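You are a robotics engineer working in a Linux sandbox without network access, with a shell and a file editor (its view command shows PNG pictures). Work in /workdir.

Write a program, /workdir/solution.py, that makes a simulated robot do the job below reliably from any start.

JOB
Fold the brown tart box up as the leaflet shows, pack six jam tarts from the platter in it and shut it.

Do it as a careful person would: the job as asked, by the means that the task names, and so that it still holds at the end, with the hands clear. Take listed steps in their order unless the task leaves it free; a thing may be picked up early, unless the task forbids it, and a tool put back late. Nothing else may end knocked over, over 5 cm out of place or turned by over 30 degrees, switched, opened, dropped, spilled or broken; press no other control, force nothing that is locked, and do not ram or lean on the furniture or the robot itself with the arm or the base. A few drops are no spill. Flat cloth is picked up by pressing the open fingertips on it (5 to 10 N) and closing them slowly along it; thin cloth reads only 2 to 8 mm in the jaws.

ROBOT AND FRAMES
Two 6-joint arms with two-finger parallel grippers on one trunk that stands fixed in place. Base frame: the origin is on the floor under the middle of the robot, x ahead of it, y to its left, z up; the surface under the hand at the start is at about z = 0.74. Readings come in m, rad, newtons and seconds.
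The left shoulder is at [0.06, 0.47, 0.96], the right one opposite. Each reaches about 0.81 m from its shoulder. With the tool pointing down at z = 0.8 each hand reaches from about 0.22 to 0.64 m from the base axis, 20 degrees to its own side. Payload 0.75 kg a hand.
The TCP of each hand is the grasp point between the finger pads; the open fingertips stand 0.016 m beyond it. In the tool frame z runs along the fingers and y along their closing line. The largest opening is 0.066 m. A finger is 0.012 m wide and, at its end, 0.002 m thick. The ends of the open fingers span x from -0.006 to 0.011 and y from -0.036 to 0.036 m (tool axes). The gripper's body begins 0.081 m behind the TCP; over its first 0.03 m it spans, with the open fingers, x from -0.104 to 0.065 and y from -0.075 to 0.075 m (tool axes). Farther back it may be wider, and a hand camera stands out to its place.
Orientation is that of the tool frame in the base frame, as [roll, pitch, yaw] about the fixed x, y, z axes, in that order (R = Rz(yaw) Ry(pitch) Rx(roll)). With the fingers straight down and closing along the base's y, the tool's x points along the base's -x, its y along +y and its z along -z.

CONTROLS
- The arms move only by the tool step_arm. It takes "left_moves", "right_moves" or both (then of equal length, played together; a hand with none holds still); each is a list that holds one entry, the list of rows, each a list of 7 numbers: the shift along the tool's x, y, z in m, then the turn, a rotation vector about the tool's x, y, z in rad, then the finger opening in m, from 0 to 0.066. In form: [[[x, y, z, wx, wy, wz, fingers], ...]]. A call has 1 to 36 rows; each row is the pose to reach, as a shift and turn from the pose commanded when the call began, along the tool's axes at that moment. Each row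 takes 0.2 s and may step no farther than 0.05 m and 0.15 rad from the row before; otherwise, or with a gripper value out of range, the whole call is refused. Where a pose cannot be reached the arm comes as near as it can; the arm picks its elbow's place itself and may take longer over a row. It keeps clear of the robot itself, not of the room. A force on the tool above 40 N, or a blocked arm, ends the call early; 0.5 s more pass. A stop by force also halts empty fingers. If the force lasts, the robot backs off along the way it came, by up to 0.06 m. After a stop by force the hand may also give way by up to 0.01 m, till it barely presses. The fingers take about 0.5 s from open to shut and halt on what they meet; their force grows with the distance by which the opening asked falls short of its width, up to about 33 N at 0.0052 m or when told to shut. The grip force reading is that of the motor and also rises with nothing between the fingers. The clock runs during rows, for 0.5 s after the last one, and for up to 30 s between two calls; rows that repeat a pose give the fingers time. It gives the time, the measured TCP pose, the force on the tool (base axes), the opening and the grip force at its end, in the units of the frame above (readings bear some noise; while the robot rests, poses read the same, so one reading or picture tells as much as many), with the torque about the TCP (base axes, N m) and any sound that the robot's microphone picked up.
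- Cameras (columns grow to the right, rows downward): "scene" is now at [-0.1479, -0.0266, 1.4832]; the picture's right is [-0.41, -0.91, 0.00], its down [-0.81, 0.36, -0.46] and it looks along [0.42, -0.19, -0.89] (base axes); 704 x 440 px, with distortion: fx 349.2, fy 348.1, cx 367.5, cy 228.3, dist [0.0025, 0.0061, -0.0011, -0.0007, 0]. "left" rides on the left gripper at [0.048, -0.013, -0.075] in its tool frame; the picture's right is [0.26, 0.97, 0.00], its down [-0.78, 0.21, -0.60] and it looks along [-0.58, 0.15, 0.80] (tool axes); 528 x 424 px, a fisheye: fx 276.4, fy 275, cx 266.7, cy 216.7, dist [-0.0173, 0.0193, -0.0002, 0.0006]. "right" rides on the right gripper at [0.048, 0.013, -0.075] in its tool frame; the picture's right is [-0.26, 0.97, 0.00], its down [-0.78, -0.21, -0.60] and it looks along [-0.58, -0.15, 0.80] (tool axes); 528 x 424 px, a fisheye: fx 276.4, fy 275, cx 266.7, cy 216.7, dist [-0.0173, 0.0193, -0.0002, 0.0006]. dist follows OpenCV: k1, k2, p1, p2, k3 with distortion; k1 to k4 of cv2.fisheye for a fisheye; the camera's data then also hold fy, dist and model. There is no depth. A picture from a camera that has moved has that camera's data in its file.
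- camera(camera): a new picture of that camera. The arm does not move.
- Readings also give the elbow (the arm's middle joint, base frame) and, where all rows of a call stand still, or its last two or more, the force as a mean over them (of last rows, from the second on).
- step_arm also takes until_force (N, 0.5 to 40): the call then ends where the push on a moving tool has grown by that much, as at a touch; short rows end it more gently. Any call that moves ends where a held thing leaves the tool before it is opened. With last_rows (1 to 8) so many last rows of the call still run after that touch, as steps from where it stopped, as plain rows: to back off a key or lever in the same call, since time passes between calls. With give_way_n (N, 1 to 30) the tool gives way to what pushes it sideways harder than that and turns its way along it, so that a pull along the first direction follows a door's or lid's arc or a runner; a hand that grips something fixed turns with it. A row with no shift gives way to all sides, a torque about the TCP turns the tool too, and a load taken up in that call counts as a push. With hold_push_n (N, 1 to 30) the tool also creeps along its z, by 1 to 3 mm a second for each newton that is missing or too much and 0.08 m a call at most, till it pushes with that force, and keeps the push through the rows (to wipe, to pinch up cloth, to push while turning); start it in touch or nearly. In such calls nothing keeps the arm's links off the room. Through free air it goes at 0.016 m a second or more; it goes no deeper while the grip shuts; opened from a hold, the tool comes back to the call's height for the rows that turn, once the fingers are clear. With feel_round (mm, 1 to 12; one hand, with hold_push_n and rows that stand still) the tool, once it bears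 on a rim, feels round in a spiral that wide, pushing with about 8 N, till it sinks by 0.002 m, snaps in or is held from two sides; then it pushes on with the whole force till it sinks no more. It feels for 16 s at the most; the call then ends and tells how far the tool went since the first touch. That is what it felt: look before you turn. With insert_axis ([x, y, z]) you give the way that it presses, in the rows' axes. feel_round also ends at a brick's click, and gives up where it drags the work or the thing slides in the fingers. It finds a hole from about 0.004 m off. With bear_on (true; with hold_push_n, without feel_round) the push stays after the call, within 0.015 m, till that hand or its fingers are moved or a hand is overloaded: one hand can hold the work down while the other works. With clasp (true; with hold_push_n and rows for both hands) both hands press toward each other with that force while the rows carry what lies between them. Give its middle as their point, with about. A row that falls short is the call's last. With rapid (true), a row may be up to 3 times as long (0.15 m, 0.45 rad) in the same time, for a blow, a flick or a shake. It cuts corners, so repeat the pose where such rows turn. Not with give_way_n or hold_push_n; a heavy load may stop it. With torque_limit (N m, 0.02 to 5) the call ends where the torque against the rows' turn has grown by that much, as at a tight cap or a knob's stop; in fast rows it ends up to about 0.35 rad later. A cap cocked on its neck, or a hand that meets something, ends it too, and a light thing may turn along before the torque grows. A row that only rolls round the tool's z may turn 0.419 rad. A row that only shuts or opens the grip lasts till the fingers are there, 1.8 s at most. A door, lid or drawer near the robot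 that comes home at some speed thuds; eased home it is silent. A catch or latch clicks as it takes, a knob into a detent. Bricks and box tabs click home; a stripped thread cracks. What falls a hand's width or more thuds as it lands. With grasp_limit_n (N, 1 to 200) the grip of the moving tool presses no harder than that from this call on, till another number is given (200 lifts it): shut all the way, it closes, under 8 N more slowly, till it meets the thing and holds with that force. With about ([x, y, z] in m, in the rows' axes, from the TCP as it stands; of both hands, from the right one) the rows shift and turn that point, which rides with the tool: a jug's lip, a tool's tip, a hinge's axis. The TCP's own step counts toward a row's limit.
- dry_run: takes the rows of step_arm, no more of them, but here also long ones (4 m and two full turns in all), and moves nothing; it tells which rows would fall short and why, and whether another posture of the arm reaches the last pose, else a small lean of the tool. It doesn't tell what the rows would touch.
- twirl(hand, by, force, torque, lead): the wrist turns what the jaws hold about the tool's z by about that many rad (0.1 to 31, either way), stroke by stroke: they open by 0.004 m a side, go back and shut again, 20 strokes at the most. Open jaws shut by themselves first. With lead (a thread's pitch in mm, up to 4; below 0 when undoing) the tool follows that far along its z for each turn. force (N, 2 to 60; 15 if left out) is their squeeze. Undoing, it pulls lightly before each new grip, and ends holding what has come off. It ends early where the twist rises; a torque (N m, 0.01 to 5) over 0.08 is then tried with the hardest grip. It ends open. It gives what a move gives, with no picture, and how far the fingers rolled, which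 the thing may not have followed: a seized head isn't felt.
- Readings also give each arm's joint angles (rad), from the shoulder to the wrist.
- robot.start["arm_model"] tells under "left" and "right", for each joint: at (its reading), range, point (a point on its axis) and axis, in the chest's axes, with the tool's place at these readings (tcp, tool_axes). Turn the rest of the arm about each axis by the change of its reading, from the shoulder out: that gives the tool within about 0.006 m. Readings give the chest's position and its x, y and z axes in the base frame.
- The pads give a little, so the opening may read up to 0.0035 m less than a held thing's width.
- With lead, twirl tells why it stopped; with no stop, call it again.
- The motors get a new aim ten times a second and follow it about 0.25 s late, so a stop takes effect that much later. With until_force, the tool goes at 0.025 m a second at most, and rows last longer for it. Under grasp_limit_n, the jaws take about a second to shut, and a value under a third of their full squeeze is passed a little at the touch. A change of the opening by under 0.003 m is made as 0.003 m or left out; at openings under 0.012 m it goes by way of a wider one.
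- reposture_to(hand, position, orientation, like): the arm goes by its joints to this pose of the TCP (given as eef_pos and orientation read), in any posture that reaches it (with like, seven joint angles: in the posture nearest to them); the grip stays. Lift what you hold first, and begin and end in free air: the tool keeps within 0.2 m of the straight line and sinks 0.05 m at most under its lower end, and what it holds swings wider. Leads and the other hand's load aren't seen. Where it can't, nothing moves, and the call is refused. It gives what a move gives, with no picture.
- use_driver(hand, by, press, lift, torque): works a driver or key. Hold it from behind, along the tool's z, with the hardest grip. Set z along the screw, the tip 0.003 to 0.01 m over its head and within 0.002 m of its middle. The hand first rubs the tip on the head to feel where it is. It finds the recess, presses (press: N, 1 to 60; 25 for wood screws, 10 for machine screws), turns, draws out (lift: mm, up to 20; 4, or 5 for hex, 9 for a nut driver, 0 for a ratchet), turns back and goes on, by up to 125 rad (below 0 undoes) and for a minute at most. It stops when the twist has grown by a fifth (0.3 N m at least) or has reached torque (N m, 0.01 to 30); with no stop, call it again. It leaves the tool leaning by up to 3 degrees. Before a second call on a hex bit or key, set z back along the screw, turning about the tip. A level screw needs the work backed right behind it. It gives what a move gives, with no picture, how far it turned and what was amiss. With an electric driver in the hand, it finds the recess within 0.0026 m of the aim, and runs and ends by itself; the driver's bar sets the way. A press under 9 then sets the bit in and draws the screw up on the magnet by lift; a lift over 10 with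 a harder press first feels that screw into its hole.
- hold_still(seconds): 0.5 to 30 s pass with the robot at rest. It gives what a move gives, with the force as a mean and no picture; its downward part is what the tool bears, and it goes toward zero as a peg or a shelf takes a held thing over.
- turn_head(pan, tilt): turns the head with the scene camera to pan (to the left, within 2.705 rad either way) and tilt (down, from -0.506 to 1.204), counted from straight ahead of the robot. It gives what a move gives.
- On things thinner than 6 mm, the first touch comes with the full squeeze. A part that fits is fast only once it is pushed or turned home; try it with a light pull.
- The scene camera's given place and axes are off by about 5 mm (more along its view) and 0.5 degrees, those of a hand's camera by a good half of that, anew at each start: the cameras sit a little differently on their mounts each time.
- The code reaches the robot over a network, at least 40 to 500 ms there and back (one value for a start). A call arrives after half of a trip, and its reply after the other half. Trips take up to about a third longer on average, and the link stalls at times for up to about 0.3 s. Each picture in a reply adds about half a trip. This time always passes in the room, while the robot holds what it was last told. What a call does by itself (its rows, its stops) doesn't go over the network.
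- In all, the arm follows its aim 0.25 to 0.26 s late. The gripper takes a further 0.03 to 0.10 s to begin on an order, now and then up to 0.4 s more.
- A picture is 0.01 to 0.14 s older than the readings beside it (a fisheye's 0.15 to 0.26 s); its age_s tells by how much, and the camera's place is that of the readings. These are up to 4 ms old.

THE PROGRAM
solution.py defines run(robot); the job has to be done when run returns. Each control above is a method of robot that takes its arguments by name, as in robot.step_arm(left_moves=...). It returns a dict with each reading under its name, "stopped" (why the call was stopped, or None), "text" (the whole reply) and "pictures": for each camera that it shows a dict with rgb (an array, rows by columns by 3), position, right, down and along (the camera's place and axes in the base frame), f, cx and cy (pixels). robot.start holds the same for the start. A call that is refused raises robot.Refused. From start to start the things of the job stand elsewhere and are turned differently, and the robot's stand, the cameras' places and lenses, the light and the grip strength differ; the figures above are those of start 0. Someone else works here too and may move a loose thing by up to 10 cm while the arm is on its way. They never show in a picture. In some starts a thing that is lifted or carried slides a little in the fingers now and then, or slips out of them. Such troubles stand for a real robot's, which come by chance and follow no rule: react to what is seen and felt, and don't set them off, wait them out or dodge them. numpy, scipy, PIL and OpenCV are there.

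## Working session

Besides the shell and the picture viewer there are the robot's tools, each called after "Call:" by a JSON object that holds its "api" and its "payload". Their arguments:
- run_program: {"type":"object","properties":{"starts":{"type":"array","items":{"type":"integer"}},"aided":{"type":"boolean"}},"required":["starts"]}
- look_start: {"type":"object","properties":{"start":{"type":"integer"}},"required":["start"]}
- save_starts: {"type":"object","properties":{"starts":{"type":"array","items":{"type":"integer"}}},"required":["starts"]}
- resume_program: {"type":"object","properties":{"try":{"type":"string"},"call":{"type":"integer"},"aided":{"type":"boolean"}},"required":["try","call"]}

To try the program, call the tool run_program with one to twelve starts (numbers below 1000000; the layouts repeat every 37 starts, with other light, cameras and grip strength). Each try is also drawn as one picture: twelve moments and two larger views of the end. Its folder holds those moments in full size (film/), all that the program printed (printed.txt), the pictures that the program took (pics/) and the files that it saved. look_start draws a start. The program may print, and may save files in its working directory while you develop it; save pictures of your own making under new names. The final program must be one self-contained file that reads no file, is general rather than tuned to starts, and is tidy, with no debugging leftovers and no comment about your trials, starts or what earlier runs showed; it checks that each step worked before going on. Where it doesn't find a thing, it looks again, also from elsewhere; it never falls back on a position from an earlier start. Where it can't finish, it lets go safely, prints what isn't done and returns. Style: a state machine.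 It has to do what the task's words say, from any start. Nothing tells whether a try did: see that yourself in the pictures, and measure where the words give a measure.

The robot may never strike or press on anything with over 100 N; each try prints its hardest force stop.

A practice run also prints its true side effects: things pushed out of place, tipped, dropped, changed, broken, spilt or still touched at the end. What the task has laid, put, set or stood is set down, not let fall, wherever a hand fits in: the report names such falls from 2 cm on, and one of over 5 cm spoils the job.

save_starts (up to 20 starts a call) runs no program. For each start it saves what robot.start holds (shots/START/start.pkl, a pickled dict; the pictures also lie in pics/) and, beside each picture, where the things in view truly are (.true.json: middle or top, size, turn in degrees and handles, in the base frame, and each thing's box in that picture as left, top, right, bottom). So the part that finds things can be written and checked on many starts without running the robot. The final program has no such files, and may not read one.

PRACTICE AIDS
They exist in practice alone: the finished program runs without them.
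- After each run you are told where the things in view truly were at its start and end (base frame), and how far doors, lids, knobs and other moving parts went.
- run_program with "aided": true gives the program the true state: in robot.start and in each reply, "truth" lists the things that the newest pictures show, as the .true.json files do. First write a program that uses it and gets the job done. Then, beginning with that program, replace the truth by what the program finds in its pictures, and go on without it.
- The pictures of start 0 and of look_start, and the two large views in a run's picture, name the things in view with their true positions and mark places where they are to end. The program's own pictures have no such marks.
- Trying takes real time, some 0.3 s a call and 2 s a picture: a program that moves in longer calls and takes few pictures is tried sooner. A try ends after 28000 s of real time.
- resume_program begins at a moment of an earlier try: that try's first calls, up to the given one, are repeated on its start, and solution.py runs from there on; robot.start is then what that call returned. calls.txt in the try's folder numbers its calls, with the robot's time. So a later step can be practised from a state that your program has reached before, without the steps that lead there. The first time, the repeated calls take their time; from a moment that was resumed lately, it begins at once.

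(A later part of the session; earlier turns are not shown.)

```bash
cd /workdir; cat src/g_room.py src/h_holds.py src/i_scene.py
```

```text
# ---------------------------------------------------------------- keeping clear

def lattice(low, high, spacing=25):
    """Points (m) over the faces of a block that is given in mm."""
    ticks = [np.linspace(a, b, int(abs(b - a) / spacing) + 2) for a, b in zip(low, high)]
    points = np.array(list(itertools.product(*ticks)))
    return points[((points == low) | (points == high)).any(1)] * MM


HAND_BODY = np.vstack([lattice((-21, -76, -99), (28, 76, -76)), lattice((-40, -28, -135), (10, 28, -99), 40),
                       lattice((-115, -22, -135), (-62, 22, -95)), lattice((42, -23, -92), (63, 23, -71), 50),
                       lattice((-25, -30, -215), (25, 30, -160), 60)])
FINGER = np.array([(x0 + (x1 - x0) * t, y0 + (y1 - y0) * t, 16.2 - 68.2 * t) for t in (0, 0.15, 0.3, 0.5, 0.75, 1)
                   for x0, x1 in ((-1, -29), (9.3, 26)) for y0, y1 in ((0, 4), (3, 26))]) * MM
TIP_CENTRE = np.array([4.15, 0, 16.2]) * MM
LINK_RADIUS = 0.035


def hand_points(position, axes, width):
    finger = FINGER + [0, width / 2, 0]
    return position + np.vstack([finger, finger * [1, -1, 1], HAND_BODY]) @ axes.T


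def arm_points(hand, q, width):
    """Points over the hand and along the links, and how thick the arm is at each."""
    position, axes, joints, _ = chain(hand, q)
    links = np.vstack([np.linspace(joints[1], joints[2], 5)[2:], np.linspace(joints[2], joints[3], 8)])
    points = np.vstack([hand_points(position, axes, width), links])
    return points, LINK_RADIUS * (np.arange(len(points)) >= len(points) - len(links))


class Block:
    """An obstacle."""

    def __init__(self, centre, axes, half):
        self.centre, self.axes, self.half = np.asarray(centre, float), axes, np.asarray(half, float)

    def distance(self, points):
        beyond = abs((points - self.centre) @ self.axes) - self.half
        return np.linalg.norm(np.maximum(beyond, 0), axis=-1) + np.minimum(beyond.max(-1), 0)


class Tart:
    """A tart that stands at a spot, as an obstacle."""

    def __init__(self, spot):
        self.spot = spot

    def distance(self, points):
        offset = points - self.spot - TART_HEIGHT / 2 * EZ
        beyond = np.stack([np.hypot(offset[..., 0], offset[..., 1]) - TART_RADIUS,
                           abs(offset[..., 2]) - TART_HEIGHT / 2], -1)
        return np.linalg.norm(np.maximum(beyond, 0), axis=-1) + np.minimum(beyond.max(-1), 0)


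TABLE = Block((0, 0, TABLE_Z - 0.5), np.eye(3), (2, 2, 0.5))
SHOULDER_PLATE = Block((-0.115, 0, 0.832), np.eye(3), (0.3, 0.65, 0.013))


def box_blocks(poses):
    blocks = []
    for name, (r, t) in poses.items():
        low, high = PANELS[name].outline.min(0), PANELS[name].outline.max(0)
        blocks.append(Block(t + r @ [*(low + high) / 2, 0], r, [*(high - low) / 2, HALF_CARD]))
    return blocks


def box_points(poses):
    """Points along the edges of the box's panels."""
    return np.vstack([EDGE_POINT[EDGE_PANEL == i][::3] @ poses[name][0].T + poses[name][1]
                      for i, name in enumerate(NAMES)])


def clearance(hand, postures, width, blocks, other=None):
    """For each posture, how near the arm comes to the blocks, to the other arm and, fingers apart, to the table."""
    arms = [arm_points(hand, q, w) for q, w in zip(postures, np.broadcast_to(width, len(postures)))]
    points, thick = np.array([a[0] for a in arms]), arms[0][1]
    gaps = np.min([block.distance(points) for block in blocks], axis=0)
    body = slice(2 * len(FINGER), None)
    gaps[:, body] = np.minimum(gaps[:, body], points[:, body, 2] - TABLE_Z)
    if other is not None:
        apart, nearest = cKDTree(other[0]).query(points)
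        gaps = np.minimum(gaps, apart - other[1][nearest] - 0.012)
    return (gaps - thick).min(1)


def find_route(hand, start, goal, width, blocks, other):
    """A free way between two postures: direct, or drawn back or raised at the ends, or by way of a rest pose."""
    def lead_outs(q):
        position, axes = forward(hand, q)
        ways = [[]]
        for shift in (-0.05 * axes[:, 2], 0.07 * EZ, 0.07 * EZ - 0.05 * axes[:, 2], 0.16 * EZ,
                      0.14 * EZ - 0.08 * unit((position - shoulder(hand)) * [1, 1, 0])):
            way = follow(hand, q, line((position, axes), (position + shift, axes), 0.04))
            if way is not None and abs(np.diff([q] + way, axis=0)).max() < 0.5:
                ways.append(way)
        return ways

    ends = clearance(hand, [start, goal], width, blocks, other)
    high = [inverse(hand, np.array([x, SIDE[hand] * y, 1.06]), DOWN) for x, y in ((0.33, 0.4), (0.3, 0.2))]
    routes = []
    for out, back, via in itertools.product(lead_outs(start), lead_outs(goal), [None] + high):
        a, b = ([start] + out)[-1], ([goal] + back)[-1]
        stops = [a, b] if via is None else [a, np.r_[via[:3], (a[3] + b[3]) / 2, via[4], (a[5] + b[5]) / 2], b]
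        length = len(out) + len(back) + 9 * abs(np.diff(stops, axis=0)).max(1).sum()
        routes.append((length, out, stops, ([goal] + back)[-2::-1] if back else []))
    for _, out, stops, back in sorted(routes, key=lambda route: route[0]):
        route = out + [q for a, b in zip(stops, stops[1:]) for q in swing(hand, a, b)] + back
        steps = np.arange(len(route))
        needed = np.minimum(0.03, np.minimum(ends[0] + 0.004 * steps, ends[1] + 0.004 * steps[::-1]) - 0.002)
        if (clearance(hand, route, width, blocks, other) > needed).all():
            return route
    raise Trouble(f"the {hand} hand finds no free way")
# ---------------------------------------------------------------- holds
# A hold is a place of the hand in the box's frame: in mm and degrees, with z counted from the table.

PIN = 32            # the push that pins the card to the table; friction in the joints takes about 12 N of it
FIRM = 200          # the hardest grip
REACH = 0.597       # from the shoulder to the wrist
BASE = table_frame((0, 0, 0))


def sind(angle):
    return np.sin(angle * DEG)


def cosd(angle):
    return np.cos(angle * DEG)


def heading(angle):
    return np.array([cosd(angle), sind(angle)])


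def steps(start, end, size):
    """Even steps from one value to another, without the first."""
    return np.linspace(start, end, max(1, int(np.ceil(abs(end - start) / size - 1e-9))) + 1)[1:]


def blend(start, end, count):
    """Even steps from one row of values to another, both included."""
    return np.linspace(np.array(start, float), np.array(end, float), count + 1)


class Hold:
    def __init__(self, point, along, closing, width, finger=0, grip=None, push=0):
        """`point` is the end of the pad ahead (1) or behind (-1) along `closing`, or the middle (0).

        `grip` is the opening asked for, if not `width`; `push` is a force, or just its downward part."""
        self.axes = tool_axes(np.asarray(along, float), np.asarray(closing, float))
        self.middle = np.asarray(point, float) - finger * width / 2 * self.axes[:, 1]
        self.width = width
        self.grip = width if grip is None else grip
        self.push = push

    def pose(self, frame, turned):
        axes = frame[1] @ self.axes * [turned, turned, 1]
        return frame[0] + frame[1] @ self.middle * MM - axes @ TIP_CENTRE, axes

    def but(self, **changes):
        hold = copy.copy(self)
        vars(hold).update(changes)
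        return hold

    def moved(self, shift):
        return self.but(middle=self.middle + shift)

    def drawn_back(self, distance):
        return self.moved(-distance * self.axes[:, 2]).but(push=0)

    def opened(self, width):
        return self.but(width=width, grip=width, push=0)

    def swung(self, pivot, axis, angle):
        turn = rot(axis * angle * DEG)
        return self.but(axes=turn @ self.axes, middle=pivot + turn @ (self.middle - pivot))


class Seam:
    """The upright plane across a crease that lies on the table: u runs outward from the crease."""

    def __init__(self, x, y, out, length=0.0):
        self.origin, self.out, self.length = np.array([x, y, 0.0]), np.asarray(out, float), length

    def point(self, u, z):
        return self.origin + u * self.out + z * EZ

    def toward(self, angle):
        return cosd(angle) * self.out + sind(angle) * EZ

    def hold(self, u, z, lean, width, **options):
        """The inner fingertip at (u, z), with the hand leaning inward."""
        return Hold(self.point(u, z), self.toward(lean - 90), self.toward(lean), width, -1, **options)

    def on_flap(self, angle, radius, crease=None, **options):
        """The fingers shut on the faces of the flap, with their ends at a radius from the crease."""
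        crease = self.point(0, 1.5) if crease is None else crease
        return Hold(crease + radius * self.toward(angle), -self.toward(angle), self.toward(angle - 90), 3,
                    grip=0, **options)


def on_panel(name, angles, point, along, **options):
    """The fingers shut on the faces of a panel; the point and their direction are given as it lies flat."""
    r, t = panel_poses((np.zeros(3), np.eye(3)), angles)[name]
    return Hold(r @ point + t / MM, r @ along, r @ EZ, 3, grip=0, **options)


def side_hold(s, angle, y, lean, radius, **options):
    """The fingers shut on a side wall from above, the wrist leaning toward the front."""
    return on_panel(SIDES[s] + " side", {SIDES[s] + " side": angle}, (s * (SIDE_X + radius), y, 0),
                    (-s * cosd(lean), -sind(lean), 0), **options)


def leaning(out, side):
    """Axes for fingers that close along y, with the wrist leaning out over the front and toward the near side."""
    turn = rot(-out * DEG * EX)
    return -(cosd(side) * turn @ EZ - sind(side) * EX), turn @ EY


class Reach:
    """The holds that outline a piece of work for one hand, and the ways round that the hand may take."""

    def __init__(self, hand, holds, ways=(1, -1)):
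        self.hand, self.holds, self.ways = hand, holds, ways

    def posture(self, frame, blocks, other=None, near=None, spare=0.0, gap=0.004):
        """The way round and the posture in which the hand gets through best: (score, turned, joints) or None."""
        hand, best = self.hand, None
        for turned in self.ways:
            corners = [hold.pose(frame, turned) for hold in self.holds]
            if max(np.linalg.norm(p - WRIST_TO_TCP * r[:, 2] - shoulder(hand)) for p, r in corners) > REACH - spare:
                continue
            poses, widths = corners[:1], [self.holds[0].width * MM]
            for a, b, hold in zip(corners, corners[1:], self.holds[1:]):
                poses += line(a, b, 0.06, 0.18)
                widths += [hold.width * MM] * (len(poses) - len(widths))
            path = follow(hand, inverse(hand, *poses[0]), poses)
            if path is None or np.array(path)[:, 4].min() < 0.18 + 4 * spare:
                continue
            slack, room = min(map(joint_margin, path)), clearance(hand, path, widths, blocks, other).min()
            if slack > 0.04 + 4 * spare and room > gap + spare:
                score = min(slack, 0.3) + 10 * min(room, 0.035) - 0.1 * abs(np.array(path)[:, 3]).max()
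                score -= 0 if near is None else 0.04 * abs(path[0] - near).max()
                if best is None or score > best[0]:
                    best = (score, turned, path[0])
        return best


class Work:
    """One hand at one piece of work."""

    def __init__(self, scene, reach, frame=None, blocks=None):
        self.scene, self.rig, self.hand = scene, scene.rig, reach.hand
        self.arm = self.rig.arms[self.hand]
        self.frame = scene.frame if frame is None else frame
        blocks = scene.obstacles if blocks is None else blocks
        other = scene.other_arm(self.hand)
        best = (reach.posture(self.frame, blocks, other, self.arm.aimed_joints)
                or reach.posture(self.frame, blocks, other, self.arm.aimed_joints, gap=-0.004))
        if best is None:
            raise Trouble(f"the {self.hand} hand can't work there")
        _, self.turned, self.posture = best
        self.last = reach.holds[0]

    @property
    def width(self):
        return self.arm.width / MM

    def fingertip(self, finger=0):
        """Where the end of a pad truly is."""
        position, axes = self.arm.pose
        tip = position + axes @ (TIP_CENTRE + finger * self.turned * self.arm.width / 2 * EY)
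        return (tip - self.frame[0]) @ self.frame[1] / MM

    def approach(self, hold, look=True):
        """Travels to a hold in free air, and looks at the box from there."""
        goal = inverse(self.hand, *hold.pose(self.frame, self.turned), self.posture)
        self.scene.travel(self.hand, goal, hold.grip * MM)
        self.last = hold
        if look:
            self.look()

    def look(self, spread=2 * MM):
        self.scene.look(self.hand, spread)
        frame = self.scene.frame
        if np.linalg.norm(frame[0] - self.frame[0]) + 0.2 * np.linalg.norm(frame[1][0] - self.frame[1][0]) > 0.04:
            raise Trouble("the box isn't where it was")
        self.frame = frame

    def path(self, holds, step):
        poses, extras, last = [], [], self.arm.aimed_pose
        for hold in holds:
            poses += line(last, hold.pose(self.frame, self.turned), step, 0.12)
            push = hold.push if np.isscalar(hold.push) else self.frame[1] @ hold.push
            extras += [(hold.grip * MM, push)] * (len(poses) - len(extras))
            last = poses[-1]
        joints = follow(self.hand, self.arm.aimed_joints, poses)
        if joints is None:
            raise Trouble(f"the {self.hand} hand can't reach its work")
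        return [(q, *extra) for q, extra in zip(joints, extras)]

    def do(self, holds, squeeze=FIRM, rest=1, step=0.025):
        """Goes through the holds.  Returns False if it stopped because a held thing left the fingers."""
        stopped = self.rig.play({self.hand: self.path(holds, step)}, rest, grasp_limit_n=squeeze)
        self.last = holds[-1]
        if stopped and "left the tool" not in stopped:
            raise Trouble(f"the {self.hand} hand was stopped ({stopped})")
        return not stopped

    def carry(self, holds, squeeze=FIRM, rest=1, step=0.025):
        """Goes through holds in which the fingers have to keep what they hold."""
        if not self.do(holds, squeeze, rest, step):
            raise Trouble(f"the {self.hand} hand lost its hold")

    def arrive(self, hold):
        """Goes to a hold that touches nothing, exactly."""
        self.do([hold])
        self.rig.settle(self.hand)

    def take_card(self, hold):
        """Shuts the fingers on a panel that stands between them."""
        self.do([hold.but(push=0)] * 4)
        if not 0.8 < self.width < 6:
            raise Trouble(f"the {self.hand} hand missed the card")

    def let_go(self, width=24, distance=70):
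        hold = self.last.opened(width)
        ease = [self.last.but(push=self.last.push / 2), self.last.but(push=0)] if np.any(self.last.push) else []
        self.do(ease + [hold] * 3 + [hold.drawn_back(distance)], rest=2)

    def lift_off(self, distance=80):
        """Takes the push off fingertips that press on something, and draws them back."""
        self.do([self.last.but(push=self.last.push / 2), self.last.moved(4 * EZ).but(push=0),
                 self.last.moved(4 * EZ).drawn_back(distance)], rest=2)
# ---------------------------------------------------------------- what stands on the table

PARK = {hand: inverse(hand, np.array([0.30, 0.47 * SIDE[hand], 1.07]), DOWN) for hand in HANDS}
GAZES = ((0.42, -0.14), (0.42, -0.4), (0.42, 0.12))         # spots on the bench that the head turns to


class Scene:
    """The box, the things around it, and the ways between them."""

    def __init__(self, robot):
        self.rig = Rig(robot)
        self.estimate = self.rig.estimate
        self.platter = self.leaflet = None
        self.tarts = []
        self.bench_from = (0.265, -0.72)        # the bench is known to reach this near and this far to the right
        self.stage = None       # the stage of the work that the box has been placed for
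        self.steady = None      # the left hand's work while it holds the box down, and the count of stops before it

    @property
    def frame(self):
        return table_frame(self.estimate.place)

    @property
    def angles(self):
        return self.estimate.angles

    @property
    def things(self):
        return [thing for thing in (self.platter, self.leaflet) if thing] + [Tart(spot) for spot in self.tarts]

    @property
    def obstacles(self):
        return [SHOULDER_PLATE] + self.things

    def in_box_frame(self, point):
        origin, axes = self.frame
        return (point - origin) @ axes / MM

    def other_arm(self, hand):
        arm = self.rig.arms[OTHER[hand]]
        return arm_points(arm.hand, arm.true_joints, arm.width)

    def travel(self, hand, goal, grip=None):
        arm = self.rig.arms[hand]
        blocks = self.obstacles + [TABLE] + box_blocks(self.estimate.poses())
        route = find_route(hand, arm.aimed_joints, goal, max(arm.width, grip or 0), blocks, self.other_arm(hand))
        stopped = self.rig.play({hand: [(q, grip, 0) for q in route]}, rest=2, grasp_limit_n=FIRM)
        if stopped:
            raise Trouble(f"the {hand} hand was stopped on its way ({stopped})")

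    def park(self, *hands):
        if "left" in hands:
            self.let_box_go()
        for hand in hands:
            if abs(self.rig.arms[hand].aimed_joints - PARK[hand]).max() > 0.2:
                self.travel(hand, PARK[hand], OPEN)

    def let_box_go(self):
        if self.steady:
            (work, _), self.steady = self.steady, None
            work.lift_off(90)

    def withdraw(self):
        """Lets go of everything and draws both hands back, whatever they were doing."""
        self.steady = None
        for hand in HANDS[::-1]:
            arm = self.rig.arms[hand]
            position, axes = arm.pose
            if position[2] > TABLE_Z + 0.14 and arm.squeeze < 2:
                continue
            arm.aim = arm.joints.copy()
            grip = min(OPEN, arm.width + 0.018)
            path = [(arm.aimed_joints, grip, 0)] * 3
            for shift in (0.02 * EZ - 0.07 * axes[:, 2], -0.07 * axes[:, 2], 0.06 * EZ, 0.02 * EZ):
                way = follow(hand, arm.aimed_joints, line((position, axes), (position + shift, axes), 0.015))
                if way:
                    path += [(q, grip, 0) for q in way]
                    break
            for _ in range(2):
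                if not self.rig.play({hand: path}, rest=2, grasp_limit_n=FIRM):
                    break
        for hand, arm in self.rig.arms.items():
            if arm.pose[0][2] > TABLE_Z + 0.06:
                self.rig.reposture(hand, arm.aimed_joints)

    def see_things(self, picture):
        """Places the platter, its tarts and the leaflet, as far as a picture shows them plainly."""
        score, centre, yaw = find_platter(picture)
        if score > 0.55:
            self.platter = Block((*centre, TABLE_Z), rot_z(yaw), (*PLATTER_HALF, PLATTER_HEIGHT))
            spots = find_tarts(picture, centre - 0.17, centre + 0.17, TABLE_Z + PLATTER_HEIGHT)
            self.tarts = [spot for spot in spots if self.platter.distance(spot) < 0.005][:6]
        score, foot, yaw = find_leaflet(picture)
        if score > 0.25:
            axes, (width, height) = leaflet_axes(yaw), LEAFLET_SIZE
            self.leaflet = Block((*foot, TABLE_Z) + axes @ (0.045, 0, height / 2), axes,
                                 (0.05, width / 2 + 0.005, height / 2 + 0.005))

    def look(self, hand=None, spread=2 * MM):
        """Brings the box's place and folds up to date; it may have been pushed by about `spread`."""
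        self.estimate.loosen_box(spread)
        pictures = [self.rig.picture(camera) for camera in ("scene", hand) if camera]
        fit = self.match(pictures)
        for gaze in GAZES:
            if fit:
                break
            self.withdraw()
            self.park(*HANDS)
            self.rig.turn_head(gaze)
            fit = self.match([self.rig.picture("scene")])
            self.rig.turn_head(GAZES[0])
            if fit and hand:
                raise Trouble("the box was out of sight")
        if not fit:
            raise Trouble("the box can't be found")
        self.estimate.last_seen = self.angles
        return fit

    def match(self, pictures):
        """Fits the box where it is expected, or else where the scene picture shows it; None if neither does."""
        estimate = self.estimate
        near = Fit(estimate, pictures)
        if len(pictures) > 1 and near.agreement()[1] < 0.5:
            near.undo()
            near = Fit(estimate, pictures[:1])
        if near.agreement()[0] > 0.75:
            return near
        found_near = estimate.x, estimate.cov
        near.undo()
        estimate.put_box(search_box(estimate, pictures[0]), 5 * MM)
        far = Fit(estimate, pictures)
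        if far.agreement()[0] > max(0.6, np.nan_to_num(near.agreement()[0]) + 0.1):
            return far
        if near.agreement()[0] > 0.5:
            estimate.x, estimate.cov = found_near
            return near
        near.undo()
        return None
```

```bash
cd /workdir; cat src/j_placing.py src/k_tray.py
```

```text
# ---------------------------------------------------------------- putting the box where the hands reach it

def apart(a, b):
    """How far two places of the box are from each other, a turn counted at the distance of its corners."""
    return np.linalg.norm((np.asarray(a) - b) * [1, 1, 0.2], axis=-1)


def standing_sides(scene):
    return [s for s in SIDES if scene.angles[SIDES[s] + " side"] > 55]


class Stage:
    """Pieces of work that share a place of the box, and the place where the arms do them best, if there is one."""

    def __init__(self, reaches, place=None, leeway=1.0):
        self.reaches, self.leeway = reaches, leeway
        self.place = place and np.array([place[0], place[1], place[2] * DEG])

    def choose(self, scene, reaches):
        """The nearest place to the best one that the box can be brought to and that suits some work."""
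        start, shifts = scene.estimate.place, np.arange(-0.15, 0.151, 0.015)
        best = start.copy() if self.place is None else self.place.copy()
        turns = np.arange(-40, 41, 5) * DEG if standing_sides(scene) else [start[2] - best[2]]
        places = best + list(itertools.product(shifts, shifts, turns))
        places = places[np.argsort(apart(places, best))]
        flat = box_points(panel_poses(BASE, scene.angles)) - BASE[0]

        def outline(place):
            return table_frame(place)[0] + flat @ rot_z(place[2]).T

        def room(place):
            return min(thing.distance(outline(place)).min() for thing in scene.things)

        scene.bench_from = np.minimum(scene.bench_from, outline(start).min(0)[:2])
        on_the_way = min(room(start), 0.008) - 0.002
        for spare in (0.012, 0.004):
            order = list(range(len(reaches(scene.frame))))
            for place in places[apart(places, best) < apart(places[0], best) + 0.15]:
                frame = table_frame(place)
                if (outline(place).min(0)[:2] < scene.bench_from - 0.002).any() or room(place) < 0.006 + spare:
                    continue
                work = reaches(frame)
                failed = next((k for k in order if not work[k].posture(frame, scene.obstacles, spare=spare)), None)
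                if failed is not None:
                    order.insert(0, order.pop(order.index(failed)))
                elif all(room(start + (place - start) * t) > on_the_way for t in (0.2, 0.4, 0.6, 0.8)):
                    return place
        return None

    def make_room(self, scene, reaches=None):
        """Sees to it that the box stands where the next piece of work, and if it can be the whole stage, can be done."""
        def suits(work, spare=0.0):
            return all(reach.posture(scene.frame, scene.obstacles, spare=spare) for reach in work(scene.frame))

        reaches = reaches or self.reaches
        if scene.stage is not self:
            scene.stage, target = self, self.choose(scene, self.reaches)
            if target is not None and (apart(scene.estimate.place, target) > self.leeway
                                       or not suits(self.reaches, 0.004)):
                move_box(scene, target)
        for _ in range(3):
            if suits(reaches):
                return
            target = self.choose(scene, self.reaches)
            target = self.choose(scene, reaches) if target is None else target
            if target is None:
                break
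            move_box(scene, target)
        if not suits(reaches):
            raise Trouble("there is no room to work on the box")


def move_box(scene, target):
    """Slides the box to a place: by a side wall if one stands, else under the right hand's fingertips."""
    def slide(hold):
        shift = scene.in_box_frame(table_frame(target)[0])
        turn = wrap(target[2] - scene.estimate.place[2]) / DEG if by_wall else 0
        count = int(max(np.linalg.norm(shift) / 15, abs(turn) / 3.5)) + 2
        return [hold.swung(np.zeros(3), EZ, turn * t).moved(shift * t) for t in np.linspace(0, 1, count)]

    def reach(hold):
        first, *_, last = slide(hold)
        return Reach("right", [first.drawn_back(70), first, last, last.drawn_back(70)])

    scene.park("left")
    by_wall = standing_sides(scene)
    if by_wall:
        holds = [side_hold(s, scene.angles[SIDES[s] + " side"] + bent, y, lean, 20).opened(26 + bent)
                 for bent in (0, 10, 20) for s in by_wall for y, lean in ((-10, 0), (-30, -18), (10, 18), (-45, -35))]
    else:
        holds = [Hold((0, y, 3.5), -EZ, closing, 60) for y in (0, -55) for closing in (EX, EY)]
    hold = next((hold for spare in (0.01, 0.002) for hold in holds
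                 if reach(hold).posture(scene.frame, scene.obstacles, spare=spare)), None)
    if hold is None:
        raise Trouble("the box can't be reached to move it")
    work = Work(scene, reach(hold))
    work.approach(hold.drawn_back(70))
    way = slide(hold.but(width=3, grip=0) if by_wall else hold)
    if by_wall:
        work.arrive(hold)
        work.take_card(way[0])
        scene.estimate.put_box(target, 6 * MM)
        work.carry(way)
        work.let_go(hold.width)
    else:
        push = 7 * unit(way[-1].middle - way[0].middle) - 24 * EZ
        work.arrive(hold.drawn_back(5))
        scene.estimate.put_box(target, 10 * MM)
        work.do([hold.but(push=12 * -EZ)] + [hold.but(push=push) for hold in way[:1] + way + way[-1:]], rest=0)
        work.lift_off(100)
    scene.look("right")


# ---------------------------------------------------------------- learning the arms' errors

# Views of the box: the hand camera's place, what it looks at, and its turn.
VIEWS = {"right": (((-100, 80, 200), (0, 60, 0), 35), ((80, 0, 170), (0, 40, 0), -35),
                   ((-50, -250, 200), (0, -200, 0), 75), ((0, -190, 130), (0, -90, 0), 0)),
         "left": (((0, 280, 240), (0, 80, 0), 0), ((-60, 220, 200), (0, 100, 0), 40),
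                  ((-70, 270, 170), (0, 100, 0), -30), ((-110, 210, 130), (-20, 110, 0), 90))}


def view_hold(hand, eye, target, turn):
    """The hold from which a hand's camera has a target just beyond the fingertips."""
    sight = tool_axes(np.array([-0.2, 0.15 * SIDE[hand], 0.9]), EY)
    axes = tool_axes(np.subtract(target, eye), rot_z(turn * DEG) @ EY) @ sight.T
    return Hold(eye + axes @ (-44, 13 * SIDE[hand], 91), axes[:, 2], axes[:, 1], 66)


def calibrate(scene, hand, views):
    """Looks at the box from several postures, which tells how the arm and its camera are off."""
    used = 0
    for view in views:
        reach = Reach(hand, [view_hold(hand, *view)], ways=(1,))
        if not reach.posture(scene.frame, scene.obstacles, gap=0.025):
            continue
        Work(scene, reach).approach(reach.holds[0], look=False)
        pictures = [scene.rig.picture("scene"), scene.rig.picture(hand)]
        scene.estimate.fit_fingers(pictures[1], scene.rig.arms[hand].width)
        fit = Fit(scene.estimate, pictures)
        if fit.agreement()[1] > 0.7:
            used += 1
        else:
            fit.undo()
            scene.look()
    return used
# ---------------------------------------------------------------- the side walls and their ears

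def ear_name(s, end):
    return f"{SIDES[s]} {'front' if end > 0 else 'back'} ear"


def pinch_seam(s, kind):
    """Where a flat flap is pinched up: the back ear, the side wall by that ear's edge, or by its own edge."""
    return {"ear": (Seam(s * 114, -EAR_Y, -EY, 51.4), 8), "lever": (Seam(s * SIDE_X, -106, s * EX, 41.6), 12),
            "wall": (Seam(s * SIDE_X, -70, s * EX, 43.5), 12)}[kind]


def pinch_reach(s, kind):
    seam, inset = pinch_seam(s, kind)
    return Reach("right", [seam.hold(-inset, z, lean, min(66, seam.length + inset + 5))
                           for z, lean in ((70, 0), (3.5, -3), (3.5, 20), (3.5, 40))])


def pinch_up(scene, s, kind):
    """One fingertip pins the card inside a crease; the other pad takes the flap's edge and rolls it up."""
    (seam, inset), fold = pinch_seam(s, kind), ear_name(s, -1) if kind == "ear" else SIDES[s] + " side"
    squeeze, most = (5 if kind == "ear" else 10), (40 if kind == "wall" else 38)

    def pinned(lean, width, grip=None, push=PIN, z=3.5):
        return seam.hold(-inset, z, lean, min(66, width), grip=grip, push=push)

    work = Work(scene, pinch_reach(s, kind))
    work.approach(pinned(0, seam.length + inset + 5, push=0, z=70))
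    angle = scene.angles[fold]
    span = inset + seam.length * cosd(angle) + 1.5 * sind(angle)
    lean = -1.8 / (span + 5) / DEG
    work.arrive(pinned(lean, span + 5, push=0, z=7))
    scene.estimate.expect(ear_name(s, -1), scene.angles[ear_name(s, -1)], 5)
    scene.estimate.expect(fold, angle + 13, 9)
    work.do([pinned(lean, span + 5, push=0, z=4)] + [pinned(lean, span + 5)] * 3
            + [pinned(lean, span, span - 8)] * 6, squeeze, rest=0)
    held = work.width
    kept = work.do([pinned(a, held - max(a, 0) * 0.08, held - 11) for a in steps(lean, 24, 3.5)], squeeze, rest=0)
    held, lean = work.width, 24
    if kept:
        kept = work.do([pinned(a, held - (a - 24) * 0.15, held - 12) for a in steps(24, most, 4)], 5)
        held, lean = work.width, most
    if kept:
        inset = (seam.origin - work.fingertip(-1)) @ seam.out
        work.do([pinned(a, held, held - 9, 0.7 * PIN) for a in steps(most, most - 20, 6)], 5, rest=0)
        lean = most - 20
    work.do([pinned(lean, held + 3, push=PIN / 2), pinned(lean, held + 6, push=0, z=6),
             pinned(lean, held + 12, push=0, z=15), pinned(lean, held + 12, push=0, z=65)], 5, rest=2)
    scene.look("right", 6 * MM)


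def wall_seam(s):
    return Seam(s * SIDE_X, -EAR_Y, s * EX, 43.5)


def crease_reach(s):
    seam = wall_seam(s)
    return Reach("right", [seam.hold(-3, 70, 0, 52), seam.hold(-3, 5, 0, 52), seam.on_flap(115, 20),
                           seam.on_flap(137, 15)])


def crease_side(scene, s, most=137):
    """Clamps a raised side wall across its ear's hinge and folds it far over, so that it stays up."""
    seam, fold = wall_seam(s), SIDES[s] + " side"
    work = Work(scene, crease_reach(s))
    work.approach(seam.hold(-3, 70, 0, 52))
    angle = scene.angles[fold]
    wide, radius = seam.length * cosd(angle) + 14, max(seam.length * (1 - sind(angle)), 14)
    work.arrive(seam.hold(-3, 5.5, 0, wide))
    scene.estimate.expect(fold, angle + 10, 12)
    scene.estimate.expect(ear_name(s, -1), 10, 8)
    work.do([seam.hold(-3 + 1.5 * t, 5.5 + (radius - 5.5) * t * t, 0, wide + (3 - wide) * t,
                       grip=max(0, wide - (3 + wide) * t)) for t in steps(0, 1, 1 / 8)], rest=2)
    if 0.8 < work.width < 7:
        radius = work.fingertip()[2] - 8.5
        scene.estimate.expect(fold, 72, 6)
        work.do([seam.on_flap(a, radius) for a in [*steps(90, most - 6, 5), most - 6, *steps(most - 6, most, 2)]])
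        work.do([seam.on_flap(a, radius + 5) for a in steps(most, 82, 6.5)], rest=0)
    work.let_go(26, 60)
    scene.look("right", 8 * MM)


# The sweeping fingertip's way round a corner, inward of the side wall and beyond its end, and the hand's lean.
SWEEP = ((-24, 7, 4), (-17, 16, 4), (-9, 23, 4), (0, 27, 4), (9, 27, 4), (17, 23, 5), (24, 16, 5), (29, 8, 6),
         (32, 0, 7), (34, -7, 8), (35, -13, 9), (35, -18, 10), (34, -22, 11))
SWEEP_BACK = ((33, -10, 9), (31, 4, 7), (29, 18, 6), (27, 30, 5))


def corner_hold(s, end, inward, beyond, lean, z=3.5, push=PIN):
    """One fingertip pins the floor near a corner; the other stands as from a pair of compasses."""
    span = np.array([-s * (inward - 30), end * (beyond + 30), 0.0])
    seam = Seam(s * (SIDE_X - 30), end * (EAR_Y - 30), unit(span))
    return seam.hold(0, z, lean, min(66, np.linalg.norm(span)), push=push)


def sweep_reach(s, end):
    return Reach("right", [corner_hold(s, end, *SWEEP[0], z=80)] + [corner_hold(s, end, *key) for key in SWEEP[::3]])


def sweep_ear(scene, s, end):
    """Sweeps an ear round its hinge into the box."""
    work = Work(scene, sweep_reach(s, end))
    work.approach(corner_hold(s, end, *SWEEP[0], z=80, push=0))
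    work.arrive(corner_hold(s, end, *SWEEP[0], z=8, push=0))
    scene.estimate.expect(ear_name(s, end), 62, 12)
    scene.estimate.expect(SIDES[s] + " side", scene.angles[SIDES[s] + " side"], 3)
    work.do([corner_hold(s, end, *SWEEP[0], z=4, push=0)]
            + [corner_hold(s, end, *key) for key in SWEEP[:1] + SWEEP + SWEEP[-1:] * 3 + SWEEP_BACK], rest=0)
    work.do([corner_hold(s, end, *SWEEP_BACK[-1], z=z, push=push) for z, push in ((3.5, PIN / 2), (6, 0), (80, 0))],
            rest=2)
    scene.look("right", 5 * MM)


def pin_reach(frame):
    """The left fingertips on the flat front wall, leaning toward their shoulder as far as it takes."""
    spot = np.array([0, 125, 3.5])
    way = ((shoulder("left") - frame[0]) @ frame[1] - spot * MM) * [1, 1, 0]
    lean = np.clip(np.arcsin(min((np.linalg.norm(way) - 0.56) / 0.216, 1)) / DEG, 15, 42)
    pin = Hold(spot, -(cosd(lean) * EZ + sind(lean) * unit(way)), cross(way, EZ), 10, push=PIN)
    return Reach("left", [pin.drawn_back(80), pin])


def hold_box_down(scene, reach):
    """Has the left hand press on the box, and keep pressing while the right one works."""
    if scene.steady and scene.steady[1] == scene.rig.stops and scene.steady[0].arm.force[2] > 8:
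        return
    scene.let_box_go()
    if clearance("left", [scene.rig.arms["left"].true_joints], OPEN, [TABLE], scene.other_arm("left"))[0] < 0.05 \
            or not reach.posture(scene.frame, scene.obstacles, scene.other_arm("left"), gap=0.03):
        scene.park("right")
    work, hold = Work(scene, reach), reach.holds[-1]
    work.approach(reach.holds[0])
    work.arrive(hold.moved(7 * EZ).but(push=0))
    work.do([hold.moved(2 * EZ).but(push=0), hold.but(push=hold.push / 2), hold, hold])
    scene.steady = (work, scene.rig.stops)
    if abs(work.fingertip()[2] - hold.middle[2]) > 6:
        raise Trouble("the left hand doesn't bear on the box")


def vee_hold(s, ear, extra=0):
    """The fingers astride a back corner, one on the side wall and one on the ear."""
    side, name = SIDES[s] + " side", ear_name(s, -1)
    poses = panel_poses((np.zeros(3), np.eye(3)), {side: 88, name: ear})
    a, b, apex = (poses[panel][1] / MM + poses[panel][0] @ (s * (SIDE_X + 26), y - EAR_Y, -1.5)
                  for panel, y in ((side, 34), (name, -34), (side, 0)))
    up = poses[side][0] @ (s * EX)
    across = cross(up, unit(b - a))
    return Hold((a + b) / 2 + 10 * across * np.sign(across @ (apex - a)), -up, b - a,
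                min(66, np.linalg.norm(b - a) + extra))


def vee_entry(s, side, ear):
    return vee_hold(s, ear, 6).moved((s * (43.5 * cosd(side) + 7), -8, 0))


def squeeze_reach(s):
    first = vee_entry(s, 71, 63)
    return Reach("right", [first.drawn_back(55), first] + [vee_hold(s, ear) for ear in (66, 120, 165)])


def squeeze_ear(scene, s, most):
    """Squeezes a back ear against its side wall, so that it stays square and the back wall can pass it."""
    side, name = SIDES[s] + " side", ear_name(s, -1)
    work = Work(scene, squeeze_reach(s))
    work.approach(vee_entry(s, scene.angles[side], scene.angles[name]).drawn_back(55))
    ear = scene.angles[name]
    first = vee_entry(s, scene.angles[side], ear)
    work.arrive(first)
    scene.estimate.expect(name, 87, 8)
    scene.estimate.expect(side, scene.angles[side], 4)
    work.do([first.moved(-s * 10 * EX)] + [vee_hold(s, a, -2) for a in steps(ear, 115, 5)]
            + [vee_hold(s, a, np.interp(a, (140, most), (-2, 0))) for a in steps(115, most, 5)], rest=2)
    work.do([vee_hold(s, a) for a in steps(most, 85, 8)] + [first, first.drawn_back(55)], rest=2)
    scene.look("right", 3 * MM)


def side_reaches(s):
    return [pinch_reach(s, kind) for kind in ("ear", "lever", "wall")] + [crease_reach(s)]


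def ear_reaches(frame):
    return [pin_reach(frame)] + [squeeze_reach(s) for s in SIDES] + [sweep_reach(s, end) for s in SIDES for end in (1, -1)]


# ---------------------------------------------------------------- breaking the long creases

def tipped_forward(side, angle):
    return side_hold(-1, side, 76, -6, 17, push=16 * min(1, angle / 15)).swung((0, FRONT_Y, 1.5), -EX, angle)


def front_crease_reach(side=71):
    first = tipped_forward(side, 0).opened(24)
    return Reach("right", [first.drawn_back(70), first, tipped_forward(side, 31), tipped_forward(side, 62)])


def break_front_crease(scene, most=62):
    """Tips the box over its front crease by the near side wall, so that the front wall stands off the table."""
    work = Work(scene, front_crease_reach(scene.angles["near side"]))
    work.approach(tipped_forward(scene.angles["near side"], 0).opened(24).drawn_back(70))
    side = scene.angles["near side"]
    work.do([tipped_forward(side, 0).opened(24)], rest=0)
    work.take_card(tipped_forward(side, 0))
    scene.estimate.expect("front", 22, 9)
    scene.estimate.expect("near side", side, 3)
    work.carry([tipped_forward(side, a) for a in [*steps(0, most, 5), most, most, *steps(most, 0, 6)]], rest=0)
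    work.let_go()
    scene.look("right", 8 * MM)


def curl_holds(front, most=118, out=20):
    """From astride the raised front flap: clamping its inner wall, and folding that over with its crease on the table."""
    seam, slant = Seam(-30, FRONT_Y, EY), front + out
    crease, down, up = seam.point(0, 1.5) + 49.8 * seam.toward(front), seam.point(49.8, 1.5), seam.point(46, 14)
    wide, radius = 37.3 * cosd(slant) + 5 * sind(slant) + 9, 39.3 - 37.3 * sind(slant)
    along, closing = -seam.toward(90 - out), seam.toward(-out)
    start = crease + 4 * seam.toward(front) + 3.5 * seam.toward(front + 90)
    end = crease - radius * along - 1.5 * closing
    clamp = [Hold(start + (end - start) * t * t, along, closing, wide + (3 - wide) * t, -1,
                  grip=max(0, wide - (3 + wide) * t)) for t in np.linspace(0, 1, 8)]
    fold = ([seam.on_flap(90 - out + (10 + out) * t, radius, crease + (down - crease) * t, push=12 * t)
             for t in steps(0, 1, 1 / 6)]
            + [seam.on_flap(a, radius, down, push=12) for a in [100, 100, *steps(100, most, 5), most, most]])
    back = [seam.on_flap(most + (105 - most) * t, radius, down + (up - down) * t * t) for t in steps(0, 1, 1 / 6)]
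    return clamp, fold, back


def curl_reach():
    clamp, fold, _ = curl_holds(24)
    return Reach("right", [clamp[0].drawn_back(50), clamp[0], fold[3], fold[-1]])


def curl_inner_wall(scene):
    work = Work(scene, curl_reach())
    work.approach(curl_holds(scene.angles["front"])[0][0].drawn_back(50))
    clamp, fold, back = curl_holds(scene.angles["front"])
    work.arrive(clamp[0])
    for name, angle, spread in (("front", 15, 5), ("top", 1, 2), ("inner", 50, 14)):
        scene.estimate.expect(name, angle, spread)
    work.do(clamp[1:], rest=2)
    if 0.8 < work.width < 7:
        work.do(fold + back, rest=0)
    work.let_go(22, 65)
    scene.look("right", 8 * MM)


def tipped_back(ear, angle, side=80):
    hold = on_panel("near front ear", {"near side": side, "near front ear": ear}, (-SIDE_X - 18, EAR_Y + 30, 0),
                    (cosd(12), -sind(12), 0), push=np.interp(angle, (68, 82), (0, 16)))
    return hold.swung((0, BACK_Y, 1.5), EX, angle).moved(np.interp(angle, (0, 15, 65, 80), (0, 2, 2, 0)) * EZ)


def back_crease_reach():
    first = tipped_back(63, 0, 71).opened(24)
    return Reach("right", [first.drawn_back(70), first, tipped_back(63, 46), tipped_back(63, 92)])


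def break_back_crease(scene, most=92):
    """Tips the tray up over its back crease by a front ear, so that the lid stands off the table."""
    def first():
        return tipped_back(scene.angles["near front ear"], 0, scene.angles["near side"])

    work = Work(scene, back_crease_reach())
    work.approach(first().opened(24).drawn_back(70))
    ear = scene.angles["near front ear"]
    work.do([first().opened(24)], rest=0)
    work.take_card(first())
    for fold, angle, spread in (("back", 24, 9), ("lid", -1, 4), ("near front ear", ear, 4),
                                ("near side", scene.angles["near side"], 4)):
        scene.estimate.expect(fold, angle, spread)
    work.carry([tipped_back(ear, a) for a in [*steps(0, most, 5), most, most, *steps(most, 0, 6)]])
    work.let_go()
    scene.look("right", 8 * MM)
```

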